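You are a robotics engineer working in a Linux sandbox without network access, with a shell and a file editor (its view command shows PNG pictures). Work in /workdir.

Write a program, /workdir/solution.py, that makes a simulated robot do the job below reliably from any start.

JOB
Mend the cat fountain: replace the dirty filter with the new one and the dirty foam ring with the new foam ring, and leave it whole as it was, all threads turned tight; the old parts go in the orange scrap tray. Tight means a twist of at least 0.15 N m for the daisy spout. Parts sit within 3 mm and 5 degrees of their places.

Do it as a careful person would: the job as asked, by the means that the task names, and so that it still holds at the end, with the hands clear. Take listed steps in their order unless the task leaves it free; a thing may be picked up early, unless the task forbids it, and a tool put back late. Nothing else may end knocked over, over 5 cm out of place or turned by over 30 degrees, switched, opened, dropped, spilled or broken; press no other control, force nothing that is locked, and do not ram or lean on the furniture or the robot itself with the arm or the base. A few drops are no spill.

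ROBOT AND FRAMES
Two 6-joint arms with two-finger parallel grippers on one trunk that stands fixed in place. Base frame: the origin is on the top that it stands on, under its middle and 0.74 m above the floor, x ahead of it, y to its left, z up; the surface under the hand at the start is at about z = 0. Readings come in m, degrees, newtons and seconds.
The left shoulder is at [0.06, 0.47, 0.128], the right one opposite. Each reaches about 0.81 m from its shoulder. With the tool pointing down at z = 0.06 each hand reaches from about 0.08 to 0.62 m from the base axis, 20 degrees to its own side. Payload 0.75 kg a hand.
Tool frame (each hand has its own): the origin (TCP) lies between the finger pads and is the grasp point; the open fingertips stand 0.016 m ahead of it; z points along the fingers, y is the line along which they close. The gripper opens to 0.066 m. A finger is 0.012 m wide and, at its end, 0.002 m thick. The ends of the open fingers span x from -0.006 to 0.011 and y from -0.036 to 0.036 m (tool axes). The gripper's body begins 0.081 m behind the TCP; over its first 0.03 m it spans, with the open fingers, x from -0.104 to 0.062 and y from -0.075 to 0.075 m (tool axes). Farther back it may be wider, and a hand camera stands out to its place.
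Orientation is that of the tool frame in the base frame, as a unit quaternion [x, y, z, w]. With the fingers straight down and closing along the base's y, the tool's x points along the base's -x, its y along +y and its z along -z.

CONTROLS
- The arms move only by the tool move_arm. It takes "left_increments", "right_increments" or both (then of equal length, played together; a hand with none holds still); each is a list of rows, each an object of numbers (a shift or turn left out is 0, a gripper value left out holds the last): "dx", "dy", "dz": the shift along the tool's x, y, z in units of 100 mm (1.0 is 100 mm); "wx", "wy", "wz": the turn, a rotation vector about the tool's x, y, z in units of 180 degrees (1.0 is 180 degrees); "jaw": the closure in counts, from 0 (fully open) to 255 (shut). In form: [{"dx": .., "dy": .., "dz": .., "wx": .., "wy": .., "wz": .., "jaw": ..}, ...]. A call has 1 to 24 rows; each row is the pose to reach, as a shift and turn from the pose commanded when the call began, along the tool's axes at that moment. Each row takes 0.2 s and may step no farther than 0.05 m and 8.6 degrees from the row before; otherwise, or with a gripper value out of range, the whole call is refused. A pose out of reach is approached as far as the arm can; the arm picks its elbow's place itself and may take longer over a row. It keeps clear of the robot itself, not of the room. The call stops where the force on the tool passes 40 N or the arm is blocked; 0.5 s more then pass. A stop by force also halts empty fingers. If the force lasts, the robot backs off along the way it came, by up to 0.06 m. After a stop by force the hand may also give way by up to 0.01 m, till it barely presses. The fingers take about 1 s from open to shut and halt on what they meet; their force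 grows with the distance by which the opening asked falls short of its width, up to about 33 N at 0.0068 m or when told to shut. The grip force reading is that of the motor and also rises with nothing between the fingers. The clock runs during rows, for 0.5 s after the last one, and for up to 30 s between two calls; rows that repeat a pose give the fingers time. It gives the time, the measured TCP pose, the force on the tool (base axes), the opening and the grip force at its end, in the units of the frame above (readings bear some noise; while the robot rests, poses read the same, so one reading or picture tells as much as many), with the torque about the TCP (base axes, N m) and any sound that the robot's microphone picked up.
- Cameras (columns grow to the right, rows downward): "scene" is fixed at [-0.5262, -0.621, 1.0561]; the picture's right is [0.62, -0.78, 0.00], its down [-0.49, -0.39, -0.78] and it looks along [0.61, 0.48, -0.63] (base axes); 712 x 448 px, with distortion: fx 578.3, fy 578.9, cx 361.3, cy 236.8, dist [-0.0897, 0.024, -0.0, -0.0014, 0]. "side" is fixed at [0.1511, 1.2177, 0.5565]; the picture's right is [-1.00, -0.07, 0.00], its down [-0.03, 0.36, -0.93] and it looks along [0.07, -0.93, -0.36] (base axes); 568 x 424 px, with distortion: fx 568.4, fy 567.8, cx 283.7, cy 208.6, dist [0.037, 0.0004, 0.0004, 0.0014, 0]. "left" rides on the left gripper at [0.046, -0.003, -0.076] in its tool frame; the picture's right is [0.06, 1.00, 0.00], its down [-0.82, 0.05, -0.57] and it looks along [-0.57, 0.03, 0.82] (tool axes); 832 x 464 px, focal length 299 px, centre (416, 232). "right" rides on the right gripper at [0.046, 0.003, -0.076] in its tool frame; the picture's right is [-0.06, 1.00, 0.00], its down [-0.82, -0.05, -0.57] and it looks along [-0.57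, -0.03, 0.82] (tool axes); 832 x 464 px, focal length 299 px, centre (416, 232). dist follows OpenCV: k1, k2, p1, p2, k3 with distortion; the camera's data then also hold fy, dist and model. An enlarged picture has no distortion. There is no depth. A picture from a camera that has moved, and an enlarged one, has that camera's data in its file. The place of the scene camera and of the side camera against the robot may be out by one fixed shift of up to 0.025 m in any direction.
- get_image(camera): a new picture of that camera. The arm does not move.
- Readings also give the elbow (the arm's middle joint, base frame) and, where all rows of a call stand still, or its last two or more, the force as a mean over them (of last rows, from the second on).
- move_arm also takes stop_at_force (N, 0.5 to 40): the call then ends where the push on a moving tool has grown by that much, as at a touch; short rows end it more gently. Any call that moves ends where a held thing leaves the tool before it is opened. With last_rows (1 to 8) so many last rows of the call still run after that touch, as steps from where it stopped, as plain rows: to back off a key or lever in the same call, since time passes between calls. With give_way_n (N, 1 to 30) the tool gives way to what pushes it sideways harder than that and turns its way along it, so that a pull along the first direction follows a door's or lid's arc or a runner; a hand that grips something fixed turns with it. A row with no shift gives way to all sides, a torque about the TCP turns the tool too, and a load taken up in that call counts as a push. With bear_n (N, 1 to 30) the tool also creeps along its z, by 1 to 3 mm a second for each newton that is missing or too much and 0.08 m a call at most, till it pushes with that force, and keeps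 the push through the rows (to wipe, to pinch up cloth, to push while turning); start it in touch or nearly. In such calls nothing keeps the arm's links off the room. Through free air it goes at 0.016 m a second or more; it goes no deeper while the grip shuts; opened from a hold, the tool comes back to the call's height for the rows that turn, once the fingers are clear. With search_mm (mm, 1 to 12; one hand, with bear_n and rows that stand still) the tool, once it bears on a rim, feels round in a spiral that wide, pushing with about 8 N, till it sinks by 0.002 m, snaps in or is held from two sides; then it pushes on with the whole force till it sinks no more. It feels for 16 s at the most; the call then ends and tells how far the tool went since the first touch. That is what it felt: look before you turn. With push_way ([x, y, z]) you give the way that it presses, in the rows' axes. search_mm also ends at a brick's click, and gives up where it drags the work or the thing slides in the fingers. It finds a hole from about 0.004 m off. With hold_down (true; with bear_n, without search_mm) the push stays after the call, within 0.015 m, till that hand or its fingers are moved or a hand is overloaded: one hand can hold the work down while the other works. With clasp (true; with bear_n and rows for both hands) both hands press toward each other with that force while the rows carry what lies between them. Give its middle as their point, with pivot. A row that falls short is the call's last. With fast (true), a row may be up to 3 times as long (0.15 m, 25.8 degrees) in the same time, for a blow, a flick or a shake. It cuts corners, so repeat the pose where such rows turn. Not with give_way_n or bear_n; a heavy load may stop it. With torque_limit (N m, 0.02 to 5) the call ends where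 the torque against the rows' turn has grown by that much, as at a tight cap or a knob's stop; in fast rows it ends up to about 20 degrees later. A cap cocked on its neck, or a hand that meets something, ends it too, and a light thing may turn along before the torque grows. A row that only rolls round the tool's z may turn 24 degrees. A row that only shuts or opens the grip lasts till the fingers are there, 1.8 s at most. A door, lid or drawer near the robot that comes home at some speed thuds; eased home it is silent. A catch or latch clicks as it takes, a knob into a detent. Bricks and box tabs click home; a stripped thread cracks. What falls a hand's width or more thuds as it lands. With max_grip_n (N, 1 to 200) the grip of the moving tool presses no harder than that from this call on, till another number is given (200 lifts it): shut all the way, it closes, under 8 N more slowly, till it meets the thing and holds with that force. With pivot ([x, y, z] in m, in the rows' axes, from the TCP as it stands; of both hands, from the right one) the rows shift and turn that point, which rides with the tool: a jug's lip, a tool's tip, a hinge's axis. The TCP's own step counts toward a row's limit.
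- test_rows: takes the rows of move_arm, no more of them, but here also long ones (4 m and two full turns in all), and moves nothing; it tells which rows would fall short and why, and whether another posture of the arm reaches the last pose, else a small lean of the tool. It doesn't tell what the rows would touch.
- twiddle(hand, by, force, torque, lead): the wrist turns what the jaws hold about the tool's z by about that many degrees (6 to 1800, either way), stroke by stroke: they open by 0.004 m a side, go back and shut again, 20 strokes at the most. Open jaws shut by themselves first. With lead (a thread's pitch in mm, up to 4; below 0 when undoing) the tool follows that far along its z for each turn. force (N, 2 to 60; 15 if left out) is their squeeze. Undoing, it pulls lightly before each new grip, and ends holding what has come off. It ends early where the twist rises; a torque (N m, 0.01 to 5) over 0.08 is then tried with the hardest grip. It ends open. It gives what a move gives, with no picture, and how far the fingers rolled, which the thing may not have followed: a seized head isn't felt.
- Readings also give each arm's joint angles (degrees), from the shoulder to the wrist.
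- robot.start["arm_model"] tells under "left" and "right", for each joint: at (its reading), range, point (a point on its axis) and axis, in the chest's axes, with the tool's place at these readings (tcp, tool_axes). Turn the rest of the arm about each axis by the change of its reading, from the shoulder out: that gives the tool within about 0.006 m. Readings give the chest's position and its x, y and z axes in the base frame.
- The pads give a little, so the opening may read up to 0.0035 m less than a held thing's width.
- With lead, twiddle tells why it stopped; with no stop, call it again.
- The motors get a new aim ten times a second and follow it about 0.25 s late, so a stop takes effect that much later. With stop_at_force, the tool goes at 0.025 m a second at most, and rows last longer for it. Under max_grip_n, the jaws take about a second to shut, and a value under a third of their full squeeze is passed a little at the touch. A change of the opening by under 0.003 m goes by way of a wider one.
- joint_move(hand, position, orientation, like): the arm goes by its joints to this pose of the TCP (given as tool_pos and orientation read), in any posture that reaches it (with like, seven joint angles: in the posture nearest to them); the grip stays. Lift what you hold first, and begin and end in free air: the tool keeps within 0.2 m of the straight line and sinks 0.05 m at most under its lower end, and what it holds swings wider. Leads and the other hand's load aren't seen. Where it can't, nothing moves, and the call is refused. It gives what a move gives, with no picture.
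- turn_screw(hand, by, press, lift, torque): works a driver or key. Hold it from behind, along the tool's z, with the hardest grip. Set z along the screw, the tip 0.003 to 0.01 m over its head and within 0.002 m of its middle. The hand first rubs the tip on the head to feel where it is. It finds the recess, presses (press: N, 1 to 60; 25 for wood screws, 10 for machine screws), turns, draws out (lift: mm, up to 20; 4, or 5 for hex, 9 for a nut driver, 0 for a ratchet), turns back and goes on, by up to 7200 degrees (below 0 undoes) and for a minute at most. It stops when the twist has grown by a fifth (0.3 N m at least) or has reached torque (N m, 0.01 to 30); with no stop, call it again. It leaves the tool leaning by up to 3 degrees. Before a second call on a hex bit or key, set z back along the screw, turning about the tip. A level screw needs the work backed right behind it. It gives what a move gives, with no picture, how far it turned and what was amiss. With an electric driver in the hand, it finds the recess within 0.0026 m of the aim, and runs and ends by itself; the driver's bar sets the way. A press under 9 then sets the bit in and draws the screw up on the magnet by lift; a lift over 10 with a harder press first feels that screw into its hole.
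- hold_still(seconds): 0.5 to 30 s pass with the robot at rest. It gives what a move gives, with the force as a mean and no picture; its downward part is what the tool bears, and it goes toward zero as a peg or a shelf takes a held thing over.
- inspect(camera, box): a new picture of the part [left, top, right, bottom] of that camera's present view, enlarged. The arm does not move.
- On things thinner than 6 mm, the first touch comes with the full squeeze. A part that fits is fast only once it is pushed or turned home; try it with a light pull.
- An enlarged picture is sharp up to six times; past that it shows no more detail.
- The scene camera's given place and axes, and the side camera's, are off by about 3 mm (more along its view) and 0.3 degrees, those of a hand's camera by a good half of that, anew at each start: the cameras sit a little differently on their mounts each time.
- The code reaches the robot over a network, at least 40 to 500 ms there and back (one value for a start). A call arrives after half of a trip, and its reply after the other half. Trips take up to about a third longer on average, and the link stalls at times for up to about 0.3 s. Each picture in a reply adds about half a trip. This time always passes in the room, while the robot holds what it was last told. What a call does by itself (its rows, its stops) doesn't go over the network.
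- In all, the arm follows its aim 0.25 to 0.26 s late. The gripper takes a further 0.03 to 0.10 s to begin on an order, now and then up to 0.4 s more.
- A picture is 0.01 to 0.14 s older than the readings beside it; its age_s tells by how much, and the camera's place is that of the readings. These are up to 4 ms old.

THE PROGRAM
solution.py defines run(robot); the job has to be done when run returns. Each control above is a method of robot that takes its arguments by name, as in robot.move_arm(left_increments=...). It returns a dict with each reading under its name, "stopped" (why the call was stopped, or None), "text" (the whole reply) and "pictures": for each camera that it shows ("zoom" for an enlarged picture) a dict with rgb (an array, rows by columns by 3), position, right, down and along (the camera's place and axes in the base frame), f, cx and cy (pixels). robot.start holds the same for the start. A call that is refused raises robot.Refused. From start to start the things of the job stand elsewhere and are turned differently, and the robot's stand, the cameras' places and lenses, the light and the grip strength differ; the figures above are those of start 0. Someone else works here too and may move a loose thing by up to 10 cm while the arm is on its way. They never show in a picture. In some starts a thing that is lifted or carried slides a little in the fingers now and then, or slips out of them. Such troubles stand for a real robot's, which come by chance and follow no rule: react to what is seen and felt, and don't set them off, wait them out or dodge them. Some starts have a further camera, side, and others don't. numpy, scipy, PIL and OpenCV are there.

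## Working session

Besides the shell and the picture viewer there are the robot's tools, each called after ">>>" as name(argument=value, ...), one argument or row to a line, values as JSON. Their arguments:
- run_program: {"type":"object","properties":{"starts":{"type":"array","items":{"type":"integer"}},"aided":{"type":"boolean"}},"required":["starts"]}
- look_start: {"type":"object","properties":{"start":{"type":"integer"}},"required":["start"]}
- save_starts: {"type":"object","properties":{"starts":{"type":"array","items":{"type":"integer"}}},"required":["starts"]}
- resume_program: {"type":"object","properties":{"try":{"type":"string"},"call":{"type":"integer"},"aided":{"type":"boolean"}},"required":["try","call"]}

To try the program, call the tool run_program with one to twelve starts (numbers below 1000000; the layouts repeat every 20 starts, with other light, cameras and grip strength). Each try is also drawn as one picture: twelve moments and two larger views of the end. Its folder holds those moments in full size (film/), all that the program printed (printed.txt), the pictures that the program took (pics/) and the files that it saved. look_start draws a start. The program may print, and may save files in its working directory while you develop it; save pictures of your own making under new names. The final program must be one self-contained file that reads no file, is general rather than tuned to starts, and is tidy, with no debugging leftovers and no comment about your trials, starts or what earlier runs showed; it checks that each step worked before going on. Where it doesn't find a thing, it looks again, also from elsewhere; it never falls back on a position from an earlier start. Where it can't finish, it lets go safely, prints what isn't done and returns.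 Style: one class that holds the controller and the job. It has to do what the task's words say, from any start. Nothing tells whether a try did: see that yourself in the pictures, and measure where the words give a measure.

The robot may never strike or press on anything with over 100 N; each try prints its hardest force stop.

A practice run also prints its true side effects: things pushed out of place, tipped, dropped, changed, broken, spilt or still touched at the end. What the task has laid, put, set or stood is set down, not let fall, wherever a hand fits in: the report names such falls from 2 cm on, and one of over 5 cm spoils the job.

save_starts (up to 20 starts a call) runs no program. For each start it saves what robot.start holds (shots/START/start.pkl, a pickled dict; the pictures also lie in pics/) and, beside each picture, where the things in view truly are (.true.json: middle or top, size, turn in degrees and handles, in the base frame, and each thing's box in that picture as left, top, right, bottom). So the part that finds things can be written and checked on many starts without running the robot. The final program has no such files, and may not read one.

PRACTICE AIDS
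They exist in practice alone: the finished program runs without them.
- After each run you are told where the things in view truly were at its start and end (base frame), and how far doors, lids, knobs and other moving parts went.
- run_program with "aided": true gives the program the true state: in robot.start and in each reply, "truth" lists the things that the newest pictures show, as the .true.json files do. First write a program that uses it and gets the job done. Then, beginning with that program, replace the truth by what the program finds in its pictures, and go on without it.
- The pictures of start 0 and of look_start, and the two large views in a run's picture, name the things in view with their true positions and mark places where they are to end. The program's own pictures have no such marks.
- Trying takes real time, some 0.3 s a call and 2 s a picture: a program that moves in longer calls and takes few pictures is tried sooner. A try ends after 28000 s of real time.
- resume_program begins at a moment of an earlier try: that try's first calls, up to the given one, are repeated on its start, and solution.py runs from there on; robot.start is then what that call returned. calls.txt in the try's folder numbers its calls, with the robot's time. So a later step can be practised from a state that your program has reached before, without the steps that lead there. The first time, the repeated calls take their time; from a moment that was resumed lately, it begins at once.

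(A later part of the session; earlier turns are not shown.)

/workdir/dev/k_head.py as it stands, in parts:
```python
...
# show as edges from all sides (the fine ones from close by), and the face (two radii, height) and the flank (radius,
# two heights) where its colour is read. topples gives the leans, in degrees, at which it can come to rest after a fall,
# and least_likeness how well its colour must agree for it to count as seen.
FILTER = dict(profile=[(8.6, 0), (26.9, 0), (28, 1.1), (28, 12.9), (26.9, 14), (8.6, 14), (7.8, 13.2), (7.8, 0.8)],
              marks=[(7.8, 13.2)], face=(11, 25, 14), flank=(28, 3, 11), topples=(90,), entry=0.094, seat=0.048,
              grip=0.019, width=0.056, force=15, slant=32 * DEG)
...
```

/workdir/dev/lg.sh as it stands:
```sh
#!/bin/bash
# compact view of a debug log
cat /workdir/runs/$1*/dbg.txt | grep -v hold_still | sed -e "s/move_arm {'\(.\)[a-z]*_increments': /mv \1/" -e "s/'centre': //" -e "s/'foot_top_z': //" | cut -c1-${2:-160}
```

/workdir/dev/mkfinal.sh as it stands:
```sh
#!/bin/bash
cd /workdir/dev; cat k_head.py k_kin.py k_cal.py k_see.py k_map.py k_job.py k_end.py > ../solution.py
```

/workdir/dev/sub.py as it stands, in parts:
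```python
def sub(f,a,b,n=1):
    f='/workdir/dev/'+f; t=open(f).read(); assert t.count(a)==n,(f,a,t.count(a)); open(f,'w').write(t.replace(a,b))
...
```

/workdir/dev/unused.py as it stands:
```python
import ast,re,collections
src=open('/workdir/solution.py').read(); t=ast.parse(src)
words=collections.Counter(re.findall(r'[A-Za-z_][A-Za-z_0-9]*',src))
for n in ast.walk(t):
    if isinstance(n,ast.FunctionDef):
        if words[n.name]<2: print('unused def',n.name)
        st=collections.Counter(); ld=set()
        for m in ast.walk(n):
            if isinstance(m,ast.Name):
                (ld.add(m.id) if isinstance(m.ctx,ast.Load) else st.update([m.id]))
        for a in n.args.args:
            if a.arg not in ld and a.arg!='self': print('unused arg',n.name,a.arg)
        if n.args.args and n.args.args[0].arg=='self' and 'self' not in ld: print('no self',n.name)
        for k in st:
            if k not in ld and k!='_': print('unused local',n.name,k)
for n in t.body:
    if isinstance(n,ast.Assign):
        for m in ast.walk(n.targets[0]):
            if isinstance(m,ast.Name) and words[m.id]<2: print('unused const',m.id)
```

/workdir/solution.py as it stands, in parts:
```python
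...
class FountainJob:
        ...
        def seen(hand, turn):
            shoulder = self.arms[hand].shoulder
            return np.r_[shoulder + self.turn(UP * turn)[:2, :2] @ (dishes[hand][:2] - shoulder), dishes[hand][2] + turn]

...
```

```bash
cd /workdir; sed -n 1371,1840p solution.py
```

```text
                tool = tilt @ self.downward(yaw, pitch)
                yield tool, ((20 if caught else 3) * pitch ** 2 + 0.1 * (pitch > 0) + 2 * self.lean_of((foot, tool)) ** 2
                             + 20 * (abs(pitch) > self.parts[name].slant))

    def toppled_grasps(self, name):
        """Tool axes for taking a toppled part, and their costs: a ring by its faces, the spout by its head from near its top."""
        ring, axis = name in RINGS, self.poses[name][1][:, 2]
        for yaw in self.angle_of(axis) + np.arange(90 * ring, 360, 15 if axis[2] < -0.95 else 180) * DEG:
            for pitch in np.arange(-40, 41, 10) * DEG:
                tool = self.downward(yaw, pitch)
                yield tool, 3 * pitch ** 2 if ring else 10 * np.arccos(np.clip(-tool[:, 2] @ axis, -1, 0.8))

    def plan_grasp(self, hand, name, lean):
        """The best grasp of a part, unlike those that failed."""
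        part, choices = self.parts[name], []
        part.width = part.height if self.on_edge(name) else PARTS[name]["width"]
        for tool, cost in self.toppled_grasps(name) if self.toppled(self.poses[name]) else self.upright_grasps(hand, name, lean):
            tried = sum(np.linalg.norm(self.turn_of(tool.T @ failed)) < 12 * DEG for failed in self.failed_grasps[name])
            choices.append((*self.grasp_pose(name, tool), cost + 3 * tried))
        return choices[self.easiest(hand, name, self.opening_for(name), choices)][:2]

    def view_grasp(self, hand, name, place, tool):
        """Measure a part, and the bowl if that is in the way, from over the grasp. Gives the views."""
        crowded, toppled, views = name not in self.stack and self.by_the_bowl(name), self.toppled(self.poses[name]), []
        upright = self.aligned(tool, -UP)
        axes = upright if toppled and self.reaches(hand, place, upright) else tool
        for side in (-0.03, 0.03) if crowded or toppled else (0,):
            aside = self.overhead(hand, place + side * tool[:, 1] * [1, 1, 0])
            self.travel(hand, aside if side and self.reaches(hand, aside, axes) else place, axes)
            views.append(self.look(hand))
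        if crowded and not self.see(views, BOWL, None, 0.04):
            self.search(BOWL)
        if not self.see(views, name, self.poses[name][0], 0.12):
            self.search(name)
        self.travel(hand, place, tool)
        return views

    def works_up(self, name):
        """Whether a ring that is pinched on the bowl's wall is still on its way to the top."""
        heights = self.heights[name]
        heights.append(self.poses[name][0][2])
        stalled = len(heights) > 2 and heights[-1] < heights[-3] + 0.002
        if stalled and heights[-1] < 0.05:
            raise Trouble(f"the {name} is stuck fast on the bowl's wall")
        return not stalled

    def steady_bowl(self, hand):
        """Hold the bowl still by its riser for a while."""
        choices = [(self.poses[BOWL][0] + UP * 0.1, self.downward(yaw * DEG), 0) for yaw in range(0, 360, 30)]
        place, tool, _ = choices[self.easiest(hand, BOWL, 0.03, choices)]
        self.set_fingers(hand, 0.03)
        self.travel(hand, place, tool, within=0.001)
        self.glide(hand, place, tool, stride=0.008)
        self.set_fingers(hand, 0, 8)
        self.call("hold_still", seconds=30)
        self.set_fingers(hand, 0.03)
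        self.rise(hand)
        self.set_fingers(hand, OPEN)

    def approach(self, hand, name, lean):
        """Bring the open fingers round a part."""
        self.use(hand)
        self.set_fingers(hand, OPEN)
        for _ in range(15):
            (place, tool), (foot, axes), bowl = self.plan_grasp(hand, name, lean), self.poses[name], self.poses[BOWL][0]
            self.arms[hand].grasp = tool
            views = self.view_grasp(hand, name, place, tool)
            if self.caught(name) and self.works_up(name):
                self.steady_bowl(hand)
            elif (np.linalg.norm([self.poses[name][0] - foot, self.poses[BOWL][0] - bowl], axis=1).max() < 0.006
                  and self.poses[name][1][:, 2] @ axes[:, 2] > np.cos(5 * DEG)):
                break
        else:
            raise Trouble(f"the {name} does not stay in one place")
        hover = UP * (0.06 if self.toppled(self.poses[name]) else self.parts[name].height + 0.03 - self.parts[name].grip)
        if self.by_the_bowl(name) and name not in self.stack:
            hover[2] = max(hover[2] + 0.005, 0.1 - place[2])
        self.set_fingers(hand, self.opening_for(name))
        self.settle(hand, self.grasp_pose(name, tool)[0] + hover, tool)
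        if name not in self.stack:
            before = self.poses[name][0]
            if not self.see(views + [self.look(hand)], name, before) or np.linalg.norm(self.poses[name][0] - before) > 0.008:
                raise Trouble(f"the {name} is no longer under the hand")
        place = self.grasp_pose(name, tool)[0]
        if not self.glide(hand, place, tool, stride=0.008) and self.pose(hand)[0][2] > place[2] + 0.005:
            raise Trouble(f"the fingers cannot get round the {name}")

    def close_on(self, hand, name):
        self.set_fingers(hand, 0, self.parts[name].force)
        if not self.grips(hand, name):
            self.set_fingers(hand, self.opening_for(name))
            if self.toppled(self.poses[name]):
                self.poses[name] = (self.poses[name][0] * [1, 1, 0], np.eye(3))
            raise Trouble(f"the fingers missed the {name}")

    def pull(self, hand):
        """Go a little way up. Gives the force that this takes."""
        place, tool = self.pose(hand)
        self.glide(hand, place + UP * 0.007, tool, stride=0.007)
        return -self.arms[hand].forces[:, 2].min()

    def ease_out(self, hand, name):
        """Take hold of a ring that may be pinched in the bowl, and give it time to yield while the bowl's weight hangs on it."""
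        place, tool = self.pose(hand)
        unladen = self.pull(hand)
        self.glide(hand, place, tool, stride=0.007)
        self.close_on(hand, name)
        for _ in range(5):
            laden = self.pull(hand) > unladen + 3
            if not self.grips(hand, name):
                raise Trouble(f"the {name} has left the {hand} hand")
            if not laden:
                return
            self.call("hold_still", seconds=30)
        self.glide(hand, place, tool, stride=0.003)
        raise Trouble(f"the {name} does not come out of the bowl")

    def pick(self, hand, name, lean):
        """Take a part and lift it clear."""
        arm, part = self.arms[hand], self.parts[name]
        try:
            self.approach(hand, name, lean)
        except Trouble:
            self.failed_grasps[name].append(arm.grasp)
            raise
        unscrewing = name == SPOUT and name in self.stack
        if unscrewing:
            self.unscrew(hand)
        place, tool = self.pose(hand)
        foot, axes = self.compose(self.inverse((place, tool)), self.poses[name])
        clear = place + UP * max(part.entry - self.poses[name][0][2], 0.005)
        if name in RINGS and name not in self.stack and self.by_the_bowl(name):
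            self.ease_out(hand, name)
        elif not unscrewing:
            self.close_on(hand, name)
        axes = self.aligned(axes, axes[:, 2] * ([0, 1, 0] if self.on_edge(name) else [1, 0, 1]))
        arm.holds, arm.in_hand = name, (np.r_[foot[0], -axes[1, 2] * part.height / 2, foot[2]], axes)
        self.stack = [other for other in self.stack if other != name]
        if self.by_the_bowl(name) and clear[2] > self.pose(hand)[0][2]:
            self.glide(hand, clear, tool, stride=0.012)
        self.rise(hand)
        self.see_held(hand)

    def carrying_pose(self, hand, foot, yaw):
        """The tool pose that holds its part there, turned by yaw and as upright as the hand can lean."""
        arm = self.arms[hand]
        axes, lean = arm.in_hand[1], min(self.slant(hand), MOST_LEAN)
        up = np.r_[np.sin(lean) * self.heading(self.angle_of(axes[:, 2])), -np.cos(lean)]
        rest = self.resting(arm.holds, foot, self.turn(UP * yaw) @ self.aligned(axes, up).T @ axes)
        return self.compose(rest, self.inverse(arm.in_hand))

    def plan_setting(self, hand, foot):
        """The best turn in which to set the held part down there; dish and cage keep the one that they had."""
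        name, yaws = self.arms[hand].holds, np.arange(-180, 180, 10) * DEG
        choices = [(*self.carrying_pose(hand, foot, yaw), 3 * abs(yaw) * (name in (DISH, CAGE))) for yaw in yaws]
        return yaws[self.easiest(hand, name, self.opening_for(name), choices)]

    def lower(self, hand, foot, yaw, start):
        """Lower the held part, from this height of its foot on, until it rests. Gives how far above foot it does."""
        place, tool = self.carrying_pose(hand, foot, yaw)
        self.settle(hand, place + UP * (start - foot[2]), tool)
        self.glide(hand, place - UP * 0.006, tool, stride=0.002 if self.arms[hand].holds == SPOUT else 0.003)
        return self.pose(hand)[0][2] - place[2]

    def release(self, hand):
        """Let go of the part where it rests, and go up."""
        arm, (place, tool) = self.arms[hand], self.pose(hand)
        name, part, arm.holds = arm.holds, self.parts[arm.holds], None
        self.poses[name] = self.compose((place, tool), arm.in_hand)
        self.bear(hand)
        self.set_fingers(hand, self.opening_for(name))
        away = -0.04 * tool[:, 2] if self.slant(hand) > MOST_LEAN else UP * (part.height + 0.024 - part.grip)
        self.glide(hand, place + away, tool)
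        self.rise(hand)
        self.set_fingers(hand, OPEN)

    def set_down(self, hand, foot):
        """Set the held part down on the table or in the tray."""
        name, yaw = self.arms[hand].holds, self.plan_setting(hand, foot)
        self.travel(hand, *self.carrying_pose(hand, foot, yaw))
        self.see_held(hand)
        self.move(hand, *self.carrying_pose(hand, foot + UP * 0.035, yaw), step=0.02)
        if self.lower(hand, foot, yaw, foot[2] + 0.018) > 0.009:
            self.spots[len(self.spots)] = (foot, self.parts[name].radius)
            raise Trouble(f"something lies where the {name} was to go")
        self.release(hand)
        self.poses[name] = (np.r_[self.poses[name][0][:2], foot[2]], self.aligned(self.poses[name][1], UP))
        if not self.see([self.look(hand)], name, foot, 0.08):
            self.search(name)

    def lean_between(self, hand, name, goal):
        """The lean with which a hand carries a part from its place to goal; None if it cannot."""
        leans = [self.lean_for(hand, place) for place in (self.poses[name][0], goal)]
        return None if None in leans else min(leans)

    def set_aside(self, name, hands=None):
        """Move a part to a clear spot that these hands reach."""
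        hand = self.by_nearness(self.poses[name][0])[0]
        spot = self.choose_spot(name, hands or [hand])
        lean = self.lean_between(hand, name, spot)
        if lean is None:
            raise Trouble(f"the {name} is out of reach")
        self.pick(hand, name, lean)
        self.set_down(hand, spot)

    def fetch(self, name, goal):
        """Take a part well in a hand that reaches goal, by way of the table if need be. Gives that hand."""
        for _ in range(6):
            hands = [self.main] if name in (DISH, SPOUT) else self.by_nearness(goal)
            leans = {hand: self.lean_between(hand, name, goal) for hand in hands}
            hand = max((hand for hand in hands if leans[hand] is not None), key=leans.get, default=None)
            if hand is None:
                self.set_aside(name, HANDS)
                continue
            self.pick(hand, name, leans[hand])
            if self.holds_well(hand):
                return hand
            self.set_down(hand, self.choose_spot(name, [hand]))
        raise Trouble(f"neither hand can bring the {name} to its place")

    # ---------------------------------------------------------------- the spout's thread

    def regrip_spout(self, hand, wrist, foot):
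        """Turn the open hand back to this wrist angle, centre it on the spout, whose foot is at this height, and take hold."""
        self.bear(hand)
        self.roll(hand, wrist - self.wrist(hand))
        self.see_bowl(self.look(hand))
        self.settle(hand, self.poses[BOWL][0] + UP * (foot + self.parts[SPOUT].grip), self.downward(self.yaw(hand)))
        self.close_on(hand, SPOUT)

    def unscrew(self, hand):
        """Turn the spout, which stands between the open fingers, until it lifts without the fountain."""
        part = self.parts[SPOUT]
        for stroke in range(7):
            self.regrip_spout(hand, WRIST_END, min(part.seat + stroke * THREAD_LEAD * WRIST_END / np.pi, THREAD_START))
            if stroke == 0:
                self.bear(hand, 0.002)
                self.roll(hand, -20 * DEG, step=4 * DEG)
            self.bear(hand)
            stopped = self.roll(hand, -WRIST_END - self.wrist(hand), THREAD_LEAD, step=8 * DEG)
            if stopped:
                raise Trouble(f"the spout does not turn freely ({stopped})")
            if stroke >= 3:
                place, tool = self.pose(hand)
                self.glide(hand, place + UP * 0.008, tool, stride=0.004)
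                dish = self.find_dashes(self.look(hand), self.poses[DISH][0])
                if dish and dish.pose[0][2] - self.parts[DISH].radius * self.lean_of(dish.pose) < self.parts[DISH].seat + 0.003:
                    self.poses[SPOUT] = (self.pose(hand)[0] - UP * part.grip, np.eye(3))
                    return
                self.glide(hand, place, tool, stride=0.003)
                self.bear(hand)
            self.set_fingers(hand, OPEN)
        raise Trouble("the spout does not come off")

    def twist(self, hand):
        return self.state[hand + "_moment"][2]

    def tighten(self, hand, idle):
        """Turn on in small steps. Gives whether the twist has risen to tight."""
        for step in range(30):
            if self.wrist(hand) > WRIST_END + 8 * DEG or (step > 14 and self.twist(hand) - idle < 0.06):
                break
            self.roll(hand, 1.5 * DEG)
            self.call("hold_still", seconds=0.5)
            if self.twist(hand) - idle > TWIST:
                return True
        return False

    def screw(self, hand):
        """Turn the spout, which is held on the riser's tip, until it is tight; then open the fingers."""
        turned, twists = 0.0, []
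        while turned < 6 * 2 * np.pi:
            if self.wrist(hand) > WRIST_END - 15 * DEG:
                self.bear(hand)
                self.set_fingers(hand, OPEN)
                self.regrip_spout(hand, -WRIST_END, max(THREAD_START - THREAD_LEAD * turned / (2 * np.pi), self.parts[SPOUT].seat))
            reach = np.linalg.norm(self.pose(hand)[0][:2] - self.arms[hand].shoulder)
            self.bear(hand, 0.002 if turned < 400 * DEG else 0.001 if turned < 700 * DEG else 0.002 * (reach / 0.3) ** 2)
            before, step = self.wrist(hand), (7 if turned < 700 * DEG else 3.5) * DEG
            stopped = self.roll(hand, min(WRIST_END - before, 23 * step), THREAD_LEAD, step, torque_limit=0.12)
            turned += self.wrist(hand) - before
            if not stopped:
                twists.append(self.twist(hand))
            elif self.tighten(hand, np.median(twists or [0.05])):
                self.set_fingers(hand, OPEN)
                if turned < 600 * DEG:
                    raise Trouble("the spout jams before it is home")
                return
        self.set_fingers(hand, OPEN)
        raise Trouble("the spout's thread does not catch")

    # ---------------------------------------------------------------- the job

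    def in_tray(self, name):
        return (np.abs((self.poses[name][0] - self.tray[0]) @ self.tray[1]) < [*(TRAY_HALF - 0.02), 0.025]).all()

    def tray_place(self, name):
        """The end of the tray that is farther from the other old part, else the one nearer to the fountain."""
        ends = [self.tray[0] + way * 0.034 * self.tray[1][:, 0] for way in (-1, 1)]
        others = [self.poses[other][0] for other in (OLD_FILTER, OLD_FOAM) if other != name and self.in_tray(other)]
        return max(ends, key=lambda end: np.linalg.norm(end - others[0]) if others else -np.linalg.norm(end - self.poses[BOWL][0]))

    def scrap(self, name):
        """Put an old part in the tray."""
        if self.tray is None:
            self.find_tray(self.main)
        if not self.in_tray(name) or name in self.fallen:
            self.fallen.discard(name)
            hand = self.fetch(name, self.tray_place(name))
            self.find_tray(hand)
            self.set_down(hand, self.tray_place(name))
            self.find_tray(hand)
        if not self.in_tray(name):
            raise Trouble(f"the {name} is not in the tray")

    def slip_on(self, hand):
        """Lower the held part over the riser as far as it goes by itself. Where it stops short, aim more to the side
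        that the riser pushed it to or, if it did not, feel round for the way in."""
        arm, name = self.arms[hand], self.arms[hand].holds
        part, pushed = self.parts[name], np.zeros(2)
        rest = THREAD_START if name == SPOUT else part.seat
        yaw = self.plan_setting(hand, self.poses[BOWL][0] + UP * rest)
        self.travel(hand, *self.carrying_pose(hand, self.poses[BOWL][0], yaw))
        if name == SPOUT:
            yaw += WRIST_END + self.wrist(hand)
            self.roll(hand, -WRIST_END - self.wrist(hand))
        for tries in range(2 if name == SPOUT else 6):
            self.move(hand, *self.carrying_pose(hand, self.poses[BOWL][0] + UP * (part.entry + 0.015), yaw), step=0.008)
            view = self.see_held(hand)
            if tries and not self.holds_well(hand):
                raise Trouble(f"the {name} has turned in the fingers")
            if name != DISH and not self.see([view], BOWL, None, 0.12):
                raise Trouble("the fountain is not where it was")
            # The fingers push the spout's head aside as they settle between its petals; its foot stays near the tool's axis.
            askew = np.clip(0.75 * arm.in_hand[0][:2], -0.002, 0.002) * (name == SPOUT)
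            shift = pushed + view.tool[:2, :2] @ (askew + FEELING[self.misses[name] % len(FEELING)])
            short = self.lower(hand, self.poses[BOWL][0] + np.r_[shift, rest], yaw, part.entry + 0.012)
            if short < 0.004:
                return
            sideways = np.median(arm.forces[-4:-1, :2], 0)
            if rest + short + part.bore < RISER_TIP - 0.004 and np.linalg.norm(sideways) > 1.5:
                pushed += np.clip(0.0003 * sideways, -0.001, 0.001)
            else:
                self.misses[name] += 1
            self.glide(hand, *self.carrying_pose(hand, self.poses[BOWL][0] + UP * (part.entry + 0.005), yaw))
        raise Trouble(f"the {name} does not go on")

    def seated(self, view, name, slack=0.004):
        """Whether the view shows the top part of the stack in its place."""
        if not self.see([view], BOWL, None, 0.08):
            return False
        seat, axes = self.poses[BOWL][0] + UP * self.parts[name].seat, self.aligned(self.poses[name][1], UP)
        if name == DISH:
            found = self.find_dashes(view, seat)
        else:
            spread = [0.001, 0.001, 0.003, (1 if name == SPOUT else 3) * DEG]
            found = self.best_fit([view], name, [((seat + UP * rise, axes), spread) for rise in (0, 0.006, 0.012)], 0.003)
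        return (found is not None and np.linalg.norm(found.pose[0] - seat) < slack
                and self.lean_of(found.pose) < (1.2 if name == DISH else 5) * DEG)

    def mount(self, name):
        """Put a part on the riser. The dish hides the bowl, which is therefore measured before the dish is taken."""
        if name == DISH:
            self.take_out(DISH)
            self.travel(self.main, self.poses[BOWL][0], self.downward(self.bearing(self.main, self.poses[BOWL][0])))
            if not self.see([self.look(self.main)], BOWL, None):
                self.search(BOWL)
        hand = self.fetch(name, self.poses[BOWL][0])
        self.slip_on(hand)
        self.stack.append(name)
        if name == SPOUT:
            self.arms[hand].holds = None
            self.screw(hand)
            self.rise(hand)
        else:
            self.release(hand)
        self.put_bowl(self.poses[BOWL][0])
        if not (self.seated(self.look(hand), name) or any(self.seated(view, name) for view in self.circle(self.poses[BOWL][0]))):
            raise Trouble(f"the {name} does not sit in its place")

    def gather(self):
        """Find the new parts, so that the hands keep clear of them."""
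        for name in (NEW_FOAM, NEW_FILTER):
            if name not in self.poses:
                self.search(name)

    def take_out(self, name):
        if self.by_the_bowl(name):
            self.set_aside(name)

    def recover(self, hand, name):
        """Find a part that has left this hand: back on the riser, or else wherever it lies."""
        under_hand = self.poses[name] = (self.pose(hand)[0] * [1, 1, 0], self.aligned(self.poses[name][1], UP))
        self.fallen.add(name)
        self.set_fingers(hand, OPEN)
        if self.by_the_bowl(name):
            self.stack.append(name)
            self.put_bowl(self.poses[BOWL][0])
            if self.seated(self.look(hand), name, 0.014):
                return
            self.stack.pop()
            self.poses[name] = under_hand
        self.search(name)

    def free_hands(self):
        """Set down what is still held, look for what was lost, and raise the open hands."""
        for hand, arm in self.arms.items():
            name = arm.holds
            if name and self.grips(hand, name):
                self.set_down(hand, self.choose_spot(name, [hand]))
            elif not arm.parked:
                arm.holds = None
                self.set_fingers(hand, min(OPEN, self.gap(hand) + 0.012))
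                self.rise(hand)
                if name:
                    self.recover(hand, name)

    def attempt(self, step, *arguments):
        for tries in range(1, TRIES + 1):
            try:
                if tries > 1:
                    self.free_hands()
                if tries > 1 and self.room is not None:
                    self.search(BOWL)
                return step(*arguments)
            except Trouble as trouble:
                if tries == TRIES:
                    raise
                print(f"Trying again: {trouble}.")

    def plan(self):
        self.survey()
        self.choose_spot(OLD_FILTER, HANDS)
        self.choose_spot(DISH, [self.main])

    def steps(self):
        steps = [("look over the table", self.plan)]
        steps += [(f"take off the {name}", self.take_out, name) for name in (SPOUT, DISH, CAGE)]
        steps += [("find the new parts", self.gather)]
        steps += [(f"scrap the {name}", self.scrap, name) for name in (OLD_FILTER, OLD_FOAM)]
        steps += [("clear the bowl", self.take_out, NEW_FILTER)]
        return steps + [(f"put on the {name}", self.mount, name) for name in (NEW_FOAM, NEW_FILTER, CAGE, DISH, SPOUT)]

    def withdraw(self):
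        """Let go of everything safely and take both hands away."""
        for action, *arguments in [(self.free_hands,)] + [(self.park, hand) for hand in HANDS]:
            try:
                action(*arguments)
            except Trouble as trouble:
                print(f"While withdrawing: {trouble}.")

    def mend(self):
        steps = self.steps()
        for done, (_, step, *arguments) in enumerate(steps):
            try:
                self.attempt(step, *arguments)
            except Trouble as trouble:
                print(f"Giving up: {trouble}. Not done: {', '.join(what for what, *_ in steps[done:])}.")
                break
        else:
            print("The fountain is mended and the old parts are in the tray.")
        self.withdraw()


def run(robot):
    FountainJob(robot).mend()
```

```bash
cd /workdir/dev; cat sub.py; tail -c 200 k_see.py | cat -A | tail -3; head -3 k_map.py | cat -A | cut -c1-100; tail -3 k_map.py | cat -A | cut -c1-100; head -3 k_job.py | cat -A | cut -c1-100; cd ..; dev/lg.sh 050_start489 150 | grep -n -B22 -A6 "TROUBLE" | cut -c1-170; dev/lg.sh 050_start487 150 | grep -n -B22 -A6 "TROUBLE" | cut -c1-170
```

```text
def sub(f,a,b,n=1):
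    f='/workdir/dev/'+f; t=open(f).read(); assert t.count(a)==n,(f,a,t.count(a)); open(f,'w').write(t.replace(a,b))
def between(f,a,b,new):
    f='/workdir/dev/'+f; t=open(f).read(); i=t.index(a); j=t.index(b,i) if b else len(t); open(f,'w').write(t[:i]+new+t[j:])
s = [fit for fit in fits if fit and fit.support > 0.65 and fit.count >= 40 and self.has_room(name, fit.pose)]$
        return max(fits, key=lambda fit: fit.support * fit.likeness ** 0.2, default=None)$
    # ---------------------------------------------------------------- the table and what stands on 
$
    def look_round(self, hand, radius=0.22, sides=(-20, 15, 48, 78), pitch=0.0):$
            axes = self.aligned(self.poses[name][1], UP) if name in self.poses else np.eye(3)$
            self.poses[name] = (np.r_[centre[:2], self.parts[name].seat], axes)$
$
$
    # ---------------------------------------------------------------- keeping track of the parts$
$
1032-#746 t=948 mv l2} p [142.1 184.5 161.5] tilt [0.  0.6] yaw 88 F [-0.7, -2.4, -7.7] Mz 0.0 gap 52.8 32.9 
1033-  glide True [-0.   0.9 -0.3]
1034-#747 t=949 mv l2} p [141.9 184.2 170.8] tilt [-0.1  0.5] yaw 88 F [1.4, -1.6, -6.9] Mz 0.0 gap 52.8 32.4 
1035-#749 look left
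1036-  fit daisy spout 1 5 ('sup 0.85 n 47 like 1.00', [141.3, 183.0, 118.1], '0.1')
1037-  ~ held daisy spout [141.3 183.  118.1] lean 0.1 err [-5.7 -1.   0.1] true tilt 2 yaw 168.0
1038-  in_hand [ 1.1 -0.4 52.9] [-0.4  0. ]
1039-  dashes (7, [142.5, 182.9, 63.6], '0.2')
1040-  ~ see True bowl [142.5 182.8   0. ] lean 0.0 err [-4.5 -1.2  0. ] true tilt 0 yaw -67.0
1041-#750 t=953 mv l8} p [142.9 182.4 167.6] tilt [0.  0.4] yaw 88 F [1.4, -0.6, -2.3] Mz 0.03 gap 52.8 32.4 
1042-#751 t=953 mv l1} p [143.2 181.4 166.8] tilt [0.  0.1] yaw 88 F [-0.6, -2.5, 3.9] Mz 0.02 gap 52.8 32.8 
1043-#752 t=954 mv l1} p [142.7 182.  164.8] tilt [-0.1  0.3] yaw 88 F [0.2, -0.4, 5.2] Mz -0.02 gap 52.8 32.6 
1044-#753 t=955 mv l1} p [142.5 183.2 161.8] tilt [-0.1  0.4] yaw 88 F [0.2, -2.1, 4.5] Mz 0.02 gap 52.8 32.1 
1045-#754 t=956 mv l1} p [142.7 182.4 159.5] tilt [-0.1  0.5] yaw 88 F [0.9, 2.2, 3.1] Mz -0.02 gap 52.8 32.1 
1046-#755 t=957 mv l1} p [142.4 182.3 158.9] tilt [0.4 0.4] yaw 88 F [2.6, -10.9, 1.7] Mz 0.01 gap 52.8 32.6 
1047-#756 t=957 mv l1} p [142.3 182.4 156.2] tilt [0.1 0.2] yaw 88 F [-0.8, -1.9, 10.5] Mz -0.01 gap 52.8 33.4 
1048-#757 t=958 mv l1} p [142.4 182.4 156.1] tilt [-0.1  0.1] yaw 88 F [-1.9, 0.6, 12.4] Mz -0.01 gap 52.8 32.6 
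1049-#758 t=959 mv l1} p [142.5 182.4 156.2] tilt [0.  0.1] yaw 88 F [2.8, -5.4, 1.4] Mz 0.0 gap 52.8 32.8 
1050-  glide False [ 0.1 -0.3 17.3]
1051-  LOWER 11.3
1052-#759 t=960 mv l2} p [141.6 184.2 162.1] tilt [0.2 0.3] yaw 88 F [-0.3, -1.4, -8.2] Mz 0.04 gap 52.8 33.0 
1053-  glide True [-0.6  0.6  0.3]
1054:@ TROUBLE in slip_on #759 Trouble('the daisy spout does not go on')
1055-@ RETRY
1056-> set_down left t=960
1057-  easiest left daisy spout [279.  80.  53.] yaw -181 z [-0.01 -0.   -1.  ] crowd 0.62
1058-#760 t=961 mv l1} p [140.5 184.  172.3] tilt [0.2 0.3] yaw 88 F [1.3, -1.9, -7.5] Mz -0.02 gap 52.8 33.1 
1059-#761 t=966 mv l24} p [209.5 117.7 173. ] tilt [-0.4  0.4] yaw -62 F [-4.5, 11.7, -4.5] Mz 0.08 gap 52.8 32.3 
1060-#762 t=971 mv l20} p [278.4  78.5 173.7] tilt [-0.7  0.1] yaw -181 F [-7.8, 12.0, -4.8] Mz 0.02 gap 52.8 32.6 
939-  fit daisy spout 1 5 ('sup 0.83 n 46 like 0.97', [198.1, 110.4, 119.6], '0.2')
940-  ~ held daisy spout [198.1 110.4 119.6] lean 0.2 err [-1.9 -3.6  0.6] true tilt 2 yaw 105.0
941-  in_hand [ 1.9  0.8 53.4] [-0.2  0. ]
942-  dashes (7, [196.1, 110.4, 64.4], '0.4')
943-  ~ see True bowl [196.1 110.4   0. ] lean 0.0 err [-1.9 -2.6  0. ] true tilt 0 yaw -127.0
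944-#730 t=879 mv l8} p [196.7 110.5 167.2] tilt [-0.1  0.6] yaw -264 F [0.8, 0.2, -4.0] Mz -0.01 gap 53.3 19.3 
945-#731 t=881 mv l8} p [197.2 109.5 169.4] tilt [-0.1  0.1] yaw -264 F [1.5, -1.5, -2.6] Mz -0.03 gap 53.3 19.5 
946-#732 t=883 mv l8} p [196.4 112.7 169. ] tilt [-0.2  0.4] yaw -264 F [-0.1, -0.8, -2.6] Mz 0.02 gap 53.2 19.7 
947-#733 t=886 mv l8} p [196.1 110.1 170.1] tilt [0.  0.1] yaw -264 F [1.2, -2.2, -3.3] Mz 0.02 gap 53.2 18.7 
948-#734 t=886 mv l1} p [196.  110.3 168.4] tilt [ 0.1 -0. ] yaw -264 F [1.2, -3.0, 4.8] Mz 0.02 gap 53.2 19.3 
949-#735 t=887 mv l1} p [195.8 109.2 167.7] tilt [-0.  -0.2] yaw -264 F [0.4, -0.6, 3.5] Mz -0.02 gap 53.2 19.5 
950-#736 t=888 mv l1} p [197.4 110.7 164.6] tilt [ 0.4 -0.1] yaw -264 F [-0.2, 1.4, 2.9] Mz 0.07 gap 53.2 19.5 
951-#737 t=889 mv l1} p [195.9 110.1 163. ] tilt [ 0.1 -0. ] yaw -264 F [1.2, -2.2, 5.0] Mz 0.01 gap 53.2 19.7 
952-#738 t=890 mv l1} p [195.5 110.6 160.4] tilt [0.  0.2] yaw -264 F [0.4, -2.4, 5.4] Mz -0.01 gap 53.2 19.9 
953-#739 t=890 mv l1} p [195.7 110.3 158.9] tilt [-0.3  0.4] yaw -264 F [-0.2, -1.5, 5.0] Mz -0.02 gap 53.2 19.2 
954-#740 t=891 mv l1} p [195.6 110.3 156.4] tilt [-0.1  0.1] yaw -264 F [5.6, -12.9, 1.2] Mz 0.0 gap 53.2 20.2 
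955-#741 t=892 mv l1} p [195.9 110.4 156. ] tilt [0.  0.1] yaw -264 F [1.1, -5.8, 15.0] Mz 0.02 gap 53.2 19.2 
956-#742 t=893 mv l1} p [196.  110.2 156. ] tilt [ 0.1 -0. ] yaw -264 F [1.0, -2.3, -1.6] Mz 0.0 gap 53.2 19.4 
957-  glide False [-0.2 -0.5 16.7]
958-  LOWER 10.7
959-#743 t=894 mv l2} p [196.1 112.3 164.7] tilt [-0. -0.] yaw -264 F [-1.0, -0.9, -8.5] Mz 0.03 gap 53.2 19.8 
960-  glide True [-0.6  0.1  2.4]
961:@ TROUBLE in slip_on #743 Trouble('the daisy spout does not go on')
962-@ RETRY
963-> set_down left t=894
964-  easiest left daisy spout [ 82. 240.  53.] yaw 40 z [ 0.  0. -1.] crowd 0.00
965-#744 t=895 mv l1} p [196.  113.2 173.4] tilt [0.  0.1] yaw -264 F [1.0, -1.0, -7.7] Mz -0.02 gap 53.2 19.6 
966-#745 t=898 mv l11} p [ 80.1 240.5 175.1] tilt [ 0.1 -0.1] yaw 40 F [2.1, -11.2, 0.6] Mz 0.06 gap 53.2 19.5 
967-#747 look left
```

```bash
cd /workdir/dev; cat > p14.py <<'EOF'
from sub import sub
t=open('k_map.py').read(); open('k_map.py','w').write('\n'+t.strip('\n')+'\n')
sub('k_head.py','''# two heights) where its colour is read. topples gives the leans, in degrees, at which it can come to rest after a fall,
# and least_likeness how well its colour must agree for it to count as seen.
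''','''# two heights) where its colour is read. topples gives the leans, in degrees, at which it can come to rest after a fall,
# and least_likeness how well its colour must agree for it to count as seen. In m: the foot's height where the part meets
# the riser (entry) and where it belongs (seat), the tool's height over the foot (grip) and that of the hole's start (bore).
''')
EOF
python p14.py; cd ..; dev/mkfinal.sh; awk 'length>132' solution.py; python dev/unused.py; python -c "import ast;ast.parse(open('solution.py').read())"; python -m pyflakes solution.py 2>&1 | head; cp solution.py dev/cand_051.py; md5sum solution.py
```

```text
unused def __init__
python3.13: No module named pyflakes
2a50c1acca8954e1089c2c2173e7ed3a  solution.py
```

>>> run_program(
  starts=[500,501,502,503,504,505,506,507,508,509,510,511],
)

```text
start 500: the program ran to its end; ended at 960 s after 763 calls; force stops 0; side effects: none; picture: runs/051_start500/film.png
truly, at the start (base frame, m): cat fountain middle [0.22, 0.212, 0.047], turned -108.0 degrees; new filter middle [0.217, 0.347, 0.007], turned -94.0 degrees; drinking dish middle [0.22, 0.212, 0.084], turned -108.0 degrees; daisy spout middle [0.22, 0.212, 0.111], turned -108.0 degrees; orange scrap tray top [0.279, -0.038, 0.004], turned 95.0 degrees; watering can middle [0.64, -0.41, 0.106], turned -90.0 degrees
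truly, at the end (base frame, m): cat fountain middle [0.22, 0.215, 0.047], turned -107.0 degrees; new filter middle [0.22, 0.214, 0.055], turned 114.0 degrees; drinking dish middle [0.221, 0.214, 0.084], turned -106.0 degrees; daisy spout middle [0.22, 0.215, 0.111], turned 110.0 degrees; dirty filter middle [0.274, -0.004, 0.011], turned -165.0 degrees; dirty foam ring middle [0.28, -0.067, 0.013], turned -137.0 degrees; orange scrap tray top [0.279, -0.038, 0.004], turned 95.0 degrees; watering can middle [0.64, -0.41, 0.106], turned -90.0 degrees; small scrubbing brush middle [0.629, 0.553, 0.042], turned -75.0 degrees
The fountain is mended and the old parts are in the tray.

start 501: the program ran to its end; ended at 1062 s after 792 calls; force stops 0; side effects: none; picture: runs/051_start501/film.png
truly, at the start (base frame, m): cat fountain middle [0.243, 0.106, 0.047], turned -42.0 degrees; new filter middle [0.208, 0.252, 0.007], turned -87.0 degrees; drinking dish middle [0.243, 0.106, 0.084], turned -42.0 degrees; daisy spout middle [0.243, 0.106, 0.111], turned -42.0 degrees; orange scrap tray top [0.31, -0.26, 0.004], turned -90.0 degrees; orange scrap tray middle [0.31, -0.26, 0.013], turned -90.0 degrees; watering can middle [0.69, -0.46, 0.106], turned -90.0 degrees; leaflet middle [0.541, 0.133, 0.133], turned -80.0 degrees
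truly, at the end (base frame, m): cat fountain middle [0.248, 0.112, 0.047], turned -38.0 degrees; new filter middle [0.248, 0.113, 0.055], turned -78.0 degrees; drinking dish middle [0.249, 0.112, 0.084], turned -38.0 degrees; daisy spout middle [0.248, 0.112, 0.111], turned -168.0 degrees; dirty filter middle [0.31, -0.224, 0.011], turned -16.0 degrees; dirty foam ring middle [0.309, -0.293, 0.013], turned -13.0 degrees; orange scrap tray top [0.31, -0.26, 0.004], turned -90.0 degrees; orange scrap tray middle [0.31, -0.26, 0.013], turned -90.0 degrees
The fountain is mended and the old parts are in the tray.

start 502: the program ran to its end; ended at 1247 s after 875 calls; force stops 0; side effects: none; picture: runs/051_start502/film.png
truly, at the start (base frame, m): cat fountain middle [0.257, -0.133, 0.047], turned 51.0 degrees; new foam ring middle [0.139, -0.084, 0.009], turned 96.0 degrees; new filter middle [0.146, -0.185, 0.007], turned 96.0 degrees; drinking dish middle [0.257, -0.133, 0.084], turned 51.0 degrees; daisy spout middle [0.257, -0.133, 0.111], turned 51.0 degrees; orange scrap tray top [0.119, 0.163, 0.004], turned -160.0 degrees
truly, at the end (base frame, m): cat fountain middle [0.257, -0.14, 0.047], turned 55.0 degrees; new foam ring middle [0.256, -0.14, 0.039], turned 163.0 degrees; new filter middle [0.256, -0.14, 0.055], turned 125.0 degrees; drinking dish middle [0.256, -0.14, 0.084], turned 55.0 degrees; daisy spout middle [0.257, -0.14, 0.111], turned -91.0 degrees; dirty filter middle [0.146, 0.178, 0.011], turned 20.0 degrees; orange scrap tray top [0.116, 0.166, 0.004], turned -160.0 degrees; orange scrap tray middle [0.116, 0.166, 0.013], turned -160.0 degrees
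Trying again: the daisy spout does not go on.
The fountain is mended and the old parts are in the tray.

start 503: the program ran to its end; ended at 1261 s after 876 calls; force stops 0; side effects: none; picture: runs/051_start503/film.png
truly, at the start (base frame, m): cat fountain middle [0.238, 0.094, 0.047], turned -87.0 degrees; new foam ring middle [0.075, 0.19, 0.009], turned -86.0 degrees; new filter middle [0.068, 0.29, 0.007], turned -86.0 degrees; drinking dish middle [0.238, 0.094, 0.084], turned -87.0 degrees; daisy spout middle [0.238, 0.094, 0.111], turned -87.0 degrees; orange scrap tray top [0.21, -0.26, 0.004], turned -90.0 degrees; leaflet middle [0.54, 0.017, 0.133], turned -102.0 degrees; orange scrap tray middle [0.21, -0.26, 0.013], turned -90.0 degrees; small scrubbing brush middle [0.579, 0.503, 0.042], turned -75.0 degrees
truly, at the end (base frame, m): cat fountain middle [0.228, 0.099, 0.047], turned -80.0 degrees; new foam ring middle [0.228, 0.099, 0.039], turned -147.0 degrees; new filter middle [0.228, 0.099, 0.055], turned -65.0 degrees; drinking dish middle [0.227, 0.099, 0.084], turned -80.0 degrees; daisy spout middle [0.228, 0.099, 0.111], turned 118.0 degrees; dirty filter middle [0.212, -0.226, 0.011], turned -104.0 degrees; dirty foam ring middle [0.215, -0.294, 0.013], turned -69.0 degrees; orange scrap tray top [0.21, -0.26, 0.004], turned -90.0 degrees; orange scrap tray middle [0.21, -0.26, 0.013], turned -90.0 degrees; watering can middle [0.59, -0.46, 0.106], turned -90.0 degrees; small scrubbing brush middle [0.579, 0.503, 0.042], turned -75.0 degrees
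Trying again: the new filter is no longer under the hand.
Trying again: the daisy spout does not go on.
The fountain is mended and the old parts are in the tray.

start 504: the program ran to its end; ended at 1101 s after 790 calls; force stops 0; side effects: none; picture: runs/051_start504/film.png
truly, at the start (base frame, m): cat fountain middle [0.279, 0.091, 0.047], turned -132.0 degrees; new foam ring middle [0.138, 0.267, 0.009], turned 177.0 degrees; new filter middle [0.232, 0.272, 0.007], turned -105.0 degrees; drinking dish middle [0.279, 0.091, 0.084], turned -132.0 degrees; daisy spout middle [0.279, 0.091, 0.111], turned -132.0 degrees; orange scrap tray top [0.21, -0.26, 0.004], turned -90.0 degrees; orange scrap tray middle [0.21, -0.26, 0.013], turned -90.0 degrees; leaflet middle [0.561, 0.075, 0.133], turned -85.0 degrees
truly, at the end (base frame, m): cat fountain middle [0.278, 0.095, 0.047], turned -124.0 degrees; new foam ring middle [0.278, 0.095, 0.039], turned -173.0 degrees; new filter middle [0.278, 0.095, 0.055], turned -144.0 degrees; drinking dish middle [0.278, 0.095, 0.084], turned -124.0 degrees; daisy spout middle [0.278, 0.095, 0.111], turned 86.0 degrees; dirty filter middle [0.209, -0.226, 0.011], turned -56.0 degrees; dirty foam ring middle [0.212, -0.294, 0.013], turned -97.0 degrees; orange scrap tray top [0.21, -0.26, 0.004], turned -90.0 degrees; orange scrap tray middle [0.21, -0.26, 0.013], turned -90.0 degrees; watering can middle [0.59, -0.46, 0.106], turned -90.0 degrees; small scrubbing brush middle [0.579, 0.503, 0.042], turned -75.0 degrees
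The fountain is mended and the old parts are in the tray.

start 505: the program ran to its end; ended at 1154 s after 882 calls; force stops 0; side effects: none; picture: runs/051_start505/film.png
truly, at the start (base frame, m): cat fountain middle [0.288, 0.165, 0.047], turned -103.0 degrees; new filter middle [0.219, 0.271, 0.007], turned -86.0 degrees; drinking dish middle [0.288, 0.165, 0.084], turned -103.0 degrees; daisy spout middle [0.288, 0.165, 0.111], turned -103.0 degrees; orange scrap tray top [0.21, -0.26, 0.004], turned -90.0 degrees; leaflet middle [0.549, 0.034, 0.133], turned -89.0 degrees; small scrubbing brush middle [0.579, 0.503, 0.042], turned -75.0 degrees; orange scrap tray middle [0.21, -0.26, 0.013], turned -90.0 degrees
truly, at the end (base frame, m): cat fountain middle [0.289, 0.168, 0.047], turned -102.0 degrees; new filter middle [0.289, 0.168, 0.055], turned -86.0 degrees; drinking dish middle [0.288, 0.168, 0.084], turned -101.0 degrees; daisy spout middle [0.289, 0.168, 0.111], turned 111.0 degrees; dirty filter middle [0.218, -0.229, 0.011], turned -101.0 degrees; dirty foam ring middle [0.217, -0.291, 0.013], turned 111.0 degrees; orange scrap tray top [0.213, -0.259, 0.004], turned -91.0 degrees; orange scrap tray middle [0.213, -0.259, 0.013], turned -91.0 degrees; watering can middle [0.59, -0.46, 0.106], turned -90.0 degrees; small scrubbing brush middle [0.579, 0.503, 0.042], turned -75.0 degrees
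The fountain is mended and the old parts are in the tray.

start 506: the program ran to its end; ended at 1338 s after 861 calls; force stops 0; side effects: none; picture: runs/051_start506/film.png
truly, at the start (base frame, m): cat fountain middle [0.195, 0.025, 0.047], turned -37.0 degrees; new foam ring middle [0.125, 0.18, 0.009], turned -112.0 degrees; new filter middle [0.156, 0.236, 0.007], turned -89.0 degrees; drinking dish middle [0.195, 0.025, 0.084], turned -37.0 degrees; daisy spout middle [0.195, 0.025, 0.111], turned -37.0 degrees; orange scrap tray top [0.21, -0.26, 0.004], turned -90.0 degrees; leaflet middle [0.486, -0.015, 0.133], turned -77.0 degrees; orange scrap tray middle [0.21, -0.26, 0.013], turned -90.0 degrees
truly, at the end (base frame, m): cat fountain middle [0.189, 0.031, 0.047], turned -36.0 degrees; new foam ring middle [0.189, 0.031, 0.039], turned -92.0 degrees; new filter middle [0.19, 0.03, 0.055], turned -59.0 degrees; drinking dish middle [0.189, 0.031, 0.084], turned -36.0 degrees; daisy spout middle [0.189, 0.031, 0.111], turned 175.0 degrees; dirty filter middle [0.21, -0.226, 0.011], turned -163.0 degrees; dirty foam ring middle [0.214, -0.292, 0.013], turned -53.0 degrees; orange scrap tray top [0.21, -0.26, 0.004], turned -90.0 degrees; orange scrap tray middle [0.21, -0.26, 0.013], turned -90.0 degrees; watering can middle [0.59, -0.46, 0.106], turned -90.0 degrees; small scrubbing brush middle [0.579, 0.503, 0.042], turned -75.0 degrees
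The fountain is mended and the old parts are in the tray.

start 507: the program ran to its end; ended at 1184 s after 784 calls; force stops 0; side effects: none; picture: runs/051_start507/film.png
truly, at the start (base frame, m): cat fountain middle [0.198, 0.106, 0.047], turned -129.0 degrees; new foam ring middle [0.233, 0.244, 0.009], turned -89.0 degrees; new filter middle [0.231, 0.344, 0.007], turned -89.0 degrees; drinking dish middle [0.198, 0.106, 0.084], turned -129.0 degrees; daisy spout middle [0.198, 0.106, 0.111], turned -129.0 degrees; orange scrap tray top [0.21, -0.21, 0.004], turned -90.0 degrees; watering can middle [0.59, -0.41, 0.106], turned -90.0 degrees; leaflet middle [0.466, 0.162, 0.133], turned -86.0 degrees; orange scrap tray middle [0.21, -0.21, 0.013], turned -90.0 degrees; small scrubbing brush middle [0.579, 0.553, 0.042], turned -75.0 degrees
truly, at the end (base frame, m): cat fountain middle [0.198, 0.107, 0.047], turned -130.0 degrees; new foam ring middle [0.198, 0.108, 0.039], turned -51.0 degrees; new filter middle [0.198, 0.108, 0.055], turned -51.0 degrees; drinking dish middle [0.199, 0.107, 0.084], turned -130.0 degrees; daisy spout middle [0.198, 0.107, 0.111], turned 78.0 degrees; dirty filter middle [0.213, -0.174, 0.011], turned -159.0 degrees; dirty foam ring middle [0.213, -0.241, 0.013], turned -119.0 degrees; orange scrap tray top [0.21, -0.21, 0.004], turned -90.0 degrees; watering can middle [0.59, -0.41, 0.106], turned -90.0 degrees; orange scrap tray middle [0.21, -0.21, 0.013], turned -90.0 degrees; small scrubbing brush middle [0.579, 0.553, 0.042], turned -75.0 degrees; leaflet middle [0.466, 0.162, 0.133], turned -86.0 degrees
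The fountain is mended and the old parts are in the tray.

start 508: the program ran to its end; ended at 1454 s after 1000 calls; force stops 0; side effects: none; picture: runs/051_start508/film.png
truly, at the start (base frame, m): cat fountain middle [0.186, 0.092, 0.047], turned -65.0 degrees; new foam ring middle [0.096, 0.083, 0.018], turned -101.0 degrees; new filter middle [0.092, 0.184, 0.007], turned -88.0 degrees; drinking dish middle [0.186, 0.092, 0.084], turned -65.0 degrees; daisy spout middle [0.186, 0.092, 0.111], turned -65.0 degrees; orange scrap tray top [0.31, -0.116, 0.004], turned -178.0 degrees; orange scrap tray middle [0.31, -0.116, 0.013], turned -178.0 degrees; leaflet middle [0.573, -0.157, 0.133], turned -93.0 degrees; small scrubbing brush middle [0.579, 0.403, 0.042], turned -75.0 degrees
truly, at the end (base frame, m): cat fountain middle [0.181, 0.08, 0.047], turned -58.0 degrees; new foam ring middle [0.181, 0.08, 0.039], turned -137.0 degrees; new filter middle [0.181, 0.08, 0.055], turned -131.0 degrees; drinking dish middle [0.182, 0.08, 0.084], turned -66.0 degrees; daisy spout middle [0.181, 0.08, 0.111], turned 145.0 degrees; dirty filter middle [0.278, -0.117, 0.011], turned -143.0 degrees; dirty foam ring middle [0.346, -0.121, 0.013], turned -133.0 degrees; orange scrap tray top [0.311, -0.12, 0.004], turned -178.0 degrees; watering can middle [0.59, -0.56, 0.106], turned -90.0 degrees; small scrubbing brush middle [0.579, 0.403, 0.042], turned -75.0 degrees; orange scrap tray middle [0.311, -0.12, 0.013], turned -178.0 degrees
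Trying again: the left hand met something (stopped in row 1 (left hand): the held thing left the tool; the commanded pose is now the measured one).
The fountain is mended and the old parts are in the tray.

start 509: the program ran to its end; ended at 1206 s after 836 calls; force stops 0; side effects: none; picture: runs/051_start509/film.png
truly, at the start (base frame, m): cat fountain middle [0.147, 0.183, 0.047], turned -67.0 degrees; drinking dish middle [0.147, 0.183, 0.084], turned -67.0 degrees; daisy spout middle [0.147, 0.183, 0.111], turned -67.0 degrees; orange scrap tray top [0.196, -0.126, 0.004], turned -156.0 degrees; watering can middle [0.49, -0.51, 0.106], turned -90.0 degrees; small scrubbing brush middle [0.479, 0.453, 0.042], turned -75.0 degrees; orange scrap tray middle [0.196, -0.126, 0.013], turned -156.0 degrees
truly, at the end (base frame, m): cat fountain middle [0.145, 0.188, 0.047], turned -64.0 degrees; drinking dish middle [0.144, 0.188, 0.084], turned -64.0 degrees; daisy spout middle [0.145, 0.188, 0.111], turned 137.0 degrees; dirty filter middle [0.225, -0.111, 0.011], turned -13.0 degrees; dirty foam ring middle [0.159, -0.14, 0.013], turned -83.0 degrees; orange scrap tray top [0.196, -0.126, 0.004], turned -156.0 degrees; watering can middle [0.49, -0.51, 0.106], turned -90.0 degrees; small scrubbing brush middle [0.479, 0.453, 0.042], turned -75.0 degrees; orange scrap tray middle [0.196, -0.126, 0.013], turned -156.0 degrees
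The fountain is mended and the old parts are in the tray.

start 510: the program ran to its end; ended at 1108 s after 804 calls; force stops 0; side effects: none; picture: runs/051_start510/film.png
truly, at the start (base frame, m): cat fountain middle [0.328, -0.033, 0.047], turned -101.0 degrees; new foam ring middle [0.192, 0.166, 0.009], turned -98.0 degrees; new filter middle [0.205, 0.265, 0.007], turned -98.0 degrees; drinking dish middle [0.328, -0.033, 0.084], turned -101.0 degrees; daisy spout middle [0.328, -0.033, 0.111], turned -101.0 degrees; orange scrap tray top [0.26, -0.26, 0.004], turned -90.0 degrees; orange scrap tray middle [0.26, -0.26, 0.013], turned -90.0 degrees; leaflet middle [0.593, 0.085, 0.133], turned -93.0 degrees
truly, at the end (base frame, m): cat fountain middle [0.328, -0.038, 0.047], turned -100.0 degrees; new foam ring middle [0.328, -0.039, 0.039], turned -119.0 degrees; new filter middle [0.328, -0.038, 0.055], turned -108.0 degrees; filter cage middle [0.327, -0.038, 0.057], turned -100.0 degrees; drinking dish middle [0.328, -0.038, 0.084], turned -100.0 degrees; daisy spout middle [0.328, -0.038, 0.111], turned 110.0 degrees; dirty filter middle [0.266, -0.227, 0.011], turned -72.0 degrees; dirty foam ring middle [0.264, -0.294, 0.013], turned -70.0 degrees; orange scrap tray top [0.26, -0.26, 0.004], turned -90.0 degrees; orange scrap tray middle [0.26, -0.26, 0.013], turned -90.0 degrees; watering can middle [0.64, -0.46, 0.106], turned -90.0 degrees; small scrubbing brush middle [0.629, 0.503, 0.042], turned -75.0 degrees
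Trying again: the new foam ring is no longer under the hand.
The fountain is mended and the old parts are in the tray.

start 511: the program ran to its end; ended at 1005 s after 742 calls; force stops 0; side effects: none; picture: runs/051_start511/film.png
truly, at the start (base frame, m): cat fountain middle [0.252, 0.061, 0.047], turned -104.0 degrees; new foam ring middle [0.103, 0.21, 0.009], turned -71.0 degrees; new filter middle [0.171, 0.244, 0.007], turned -86.0 degrees; drinking dish middle [0.252, 0.061, 0.084], turned -104.0 degrees; daisy spout middle [0.252, 0.061, 0.111], turned -104.0 degrees; orange scrap tray top [0.16, -0.26, 0.004], turned -90.0 degrees; leaflet middle [0.507, -0.021, 0.133], turned -83.0 degrees; orange scrap tray middle [0.16, -0.26, 0.013], turned -90.0 degrees; small scrubbing brush middle [0.529, 0.503, 0.042], turned -75.0 degrees
truly, at the end (base frame, m): cat fountain middle [0.253, 0.057, 0.047], turned -105.0 degrees; new foam ring middle [0.253, 0.056, 0.039], turned -17.0 degrees; new filter middle [0.253, 0.057, 0.055], turned -58.0 degrees; drinking dish middle [0.253, 0.057, 0.084], turned -106.0 degrees; daisy spout middle [0.253, 0.057, 0.111], turned 106.0 degrees; dirty filter middle [0.17, -0.222, 0.011], turned -81.0 degrees; dirty foam ring middle [0.171, -0.288, 0.013], turned 139.0 degrees; orange scrap tray top [0.168, -0.256, 0.004], turned -90.0 degrees; watering can middle [0.54, -0.46, 0.106], turned -90.0 degrees; orange scrap tray middle [0.168, -0.256, 0.013], turned -90.0 degrees; small scrubbing brush middle [0.529, 0.503, 0.042], turned -75.0 degrees
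The fountain is mended and the old parts are in the tray.
```

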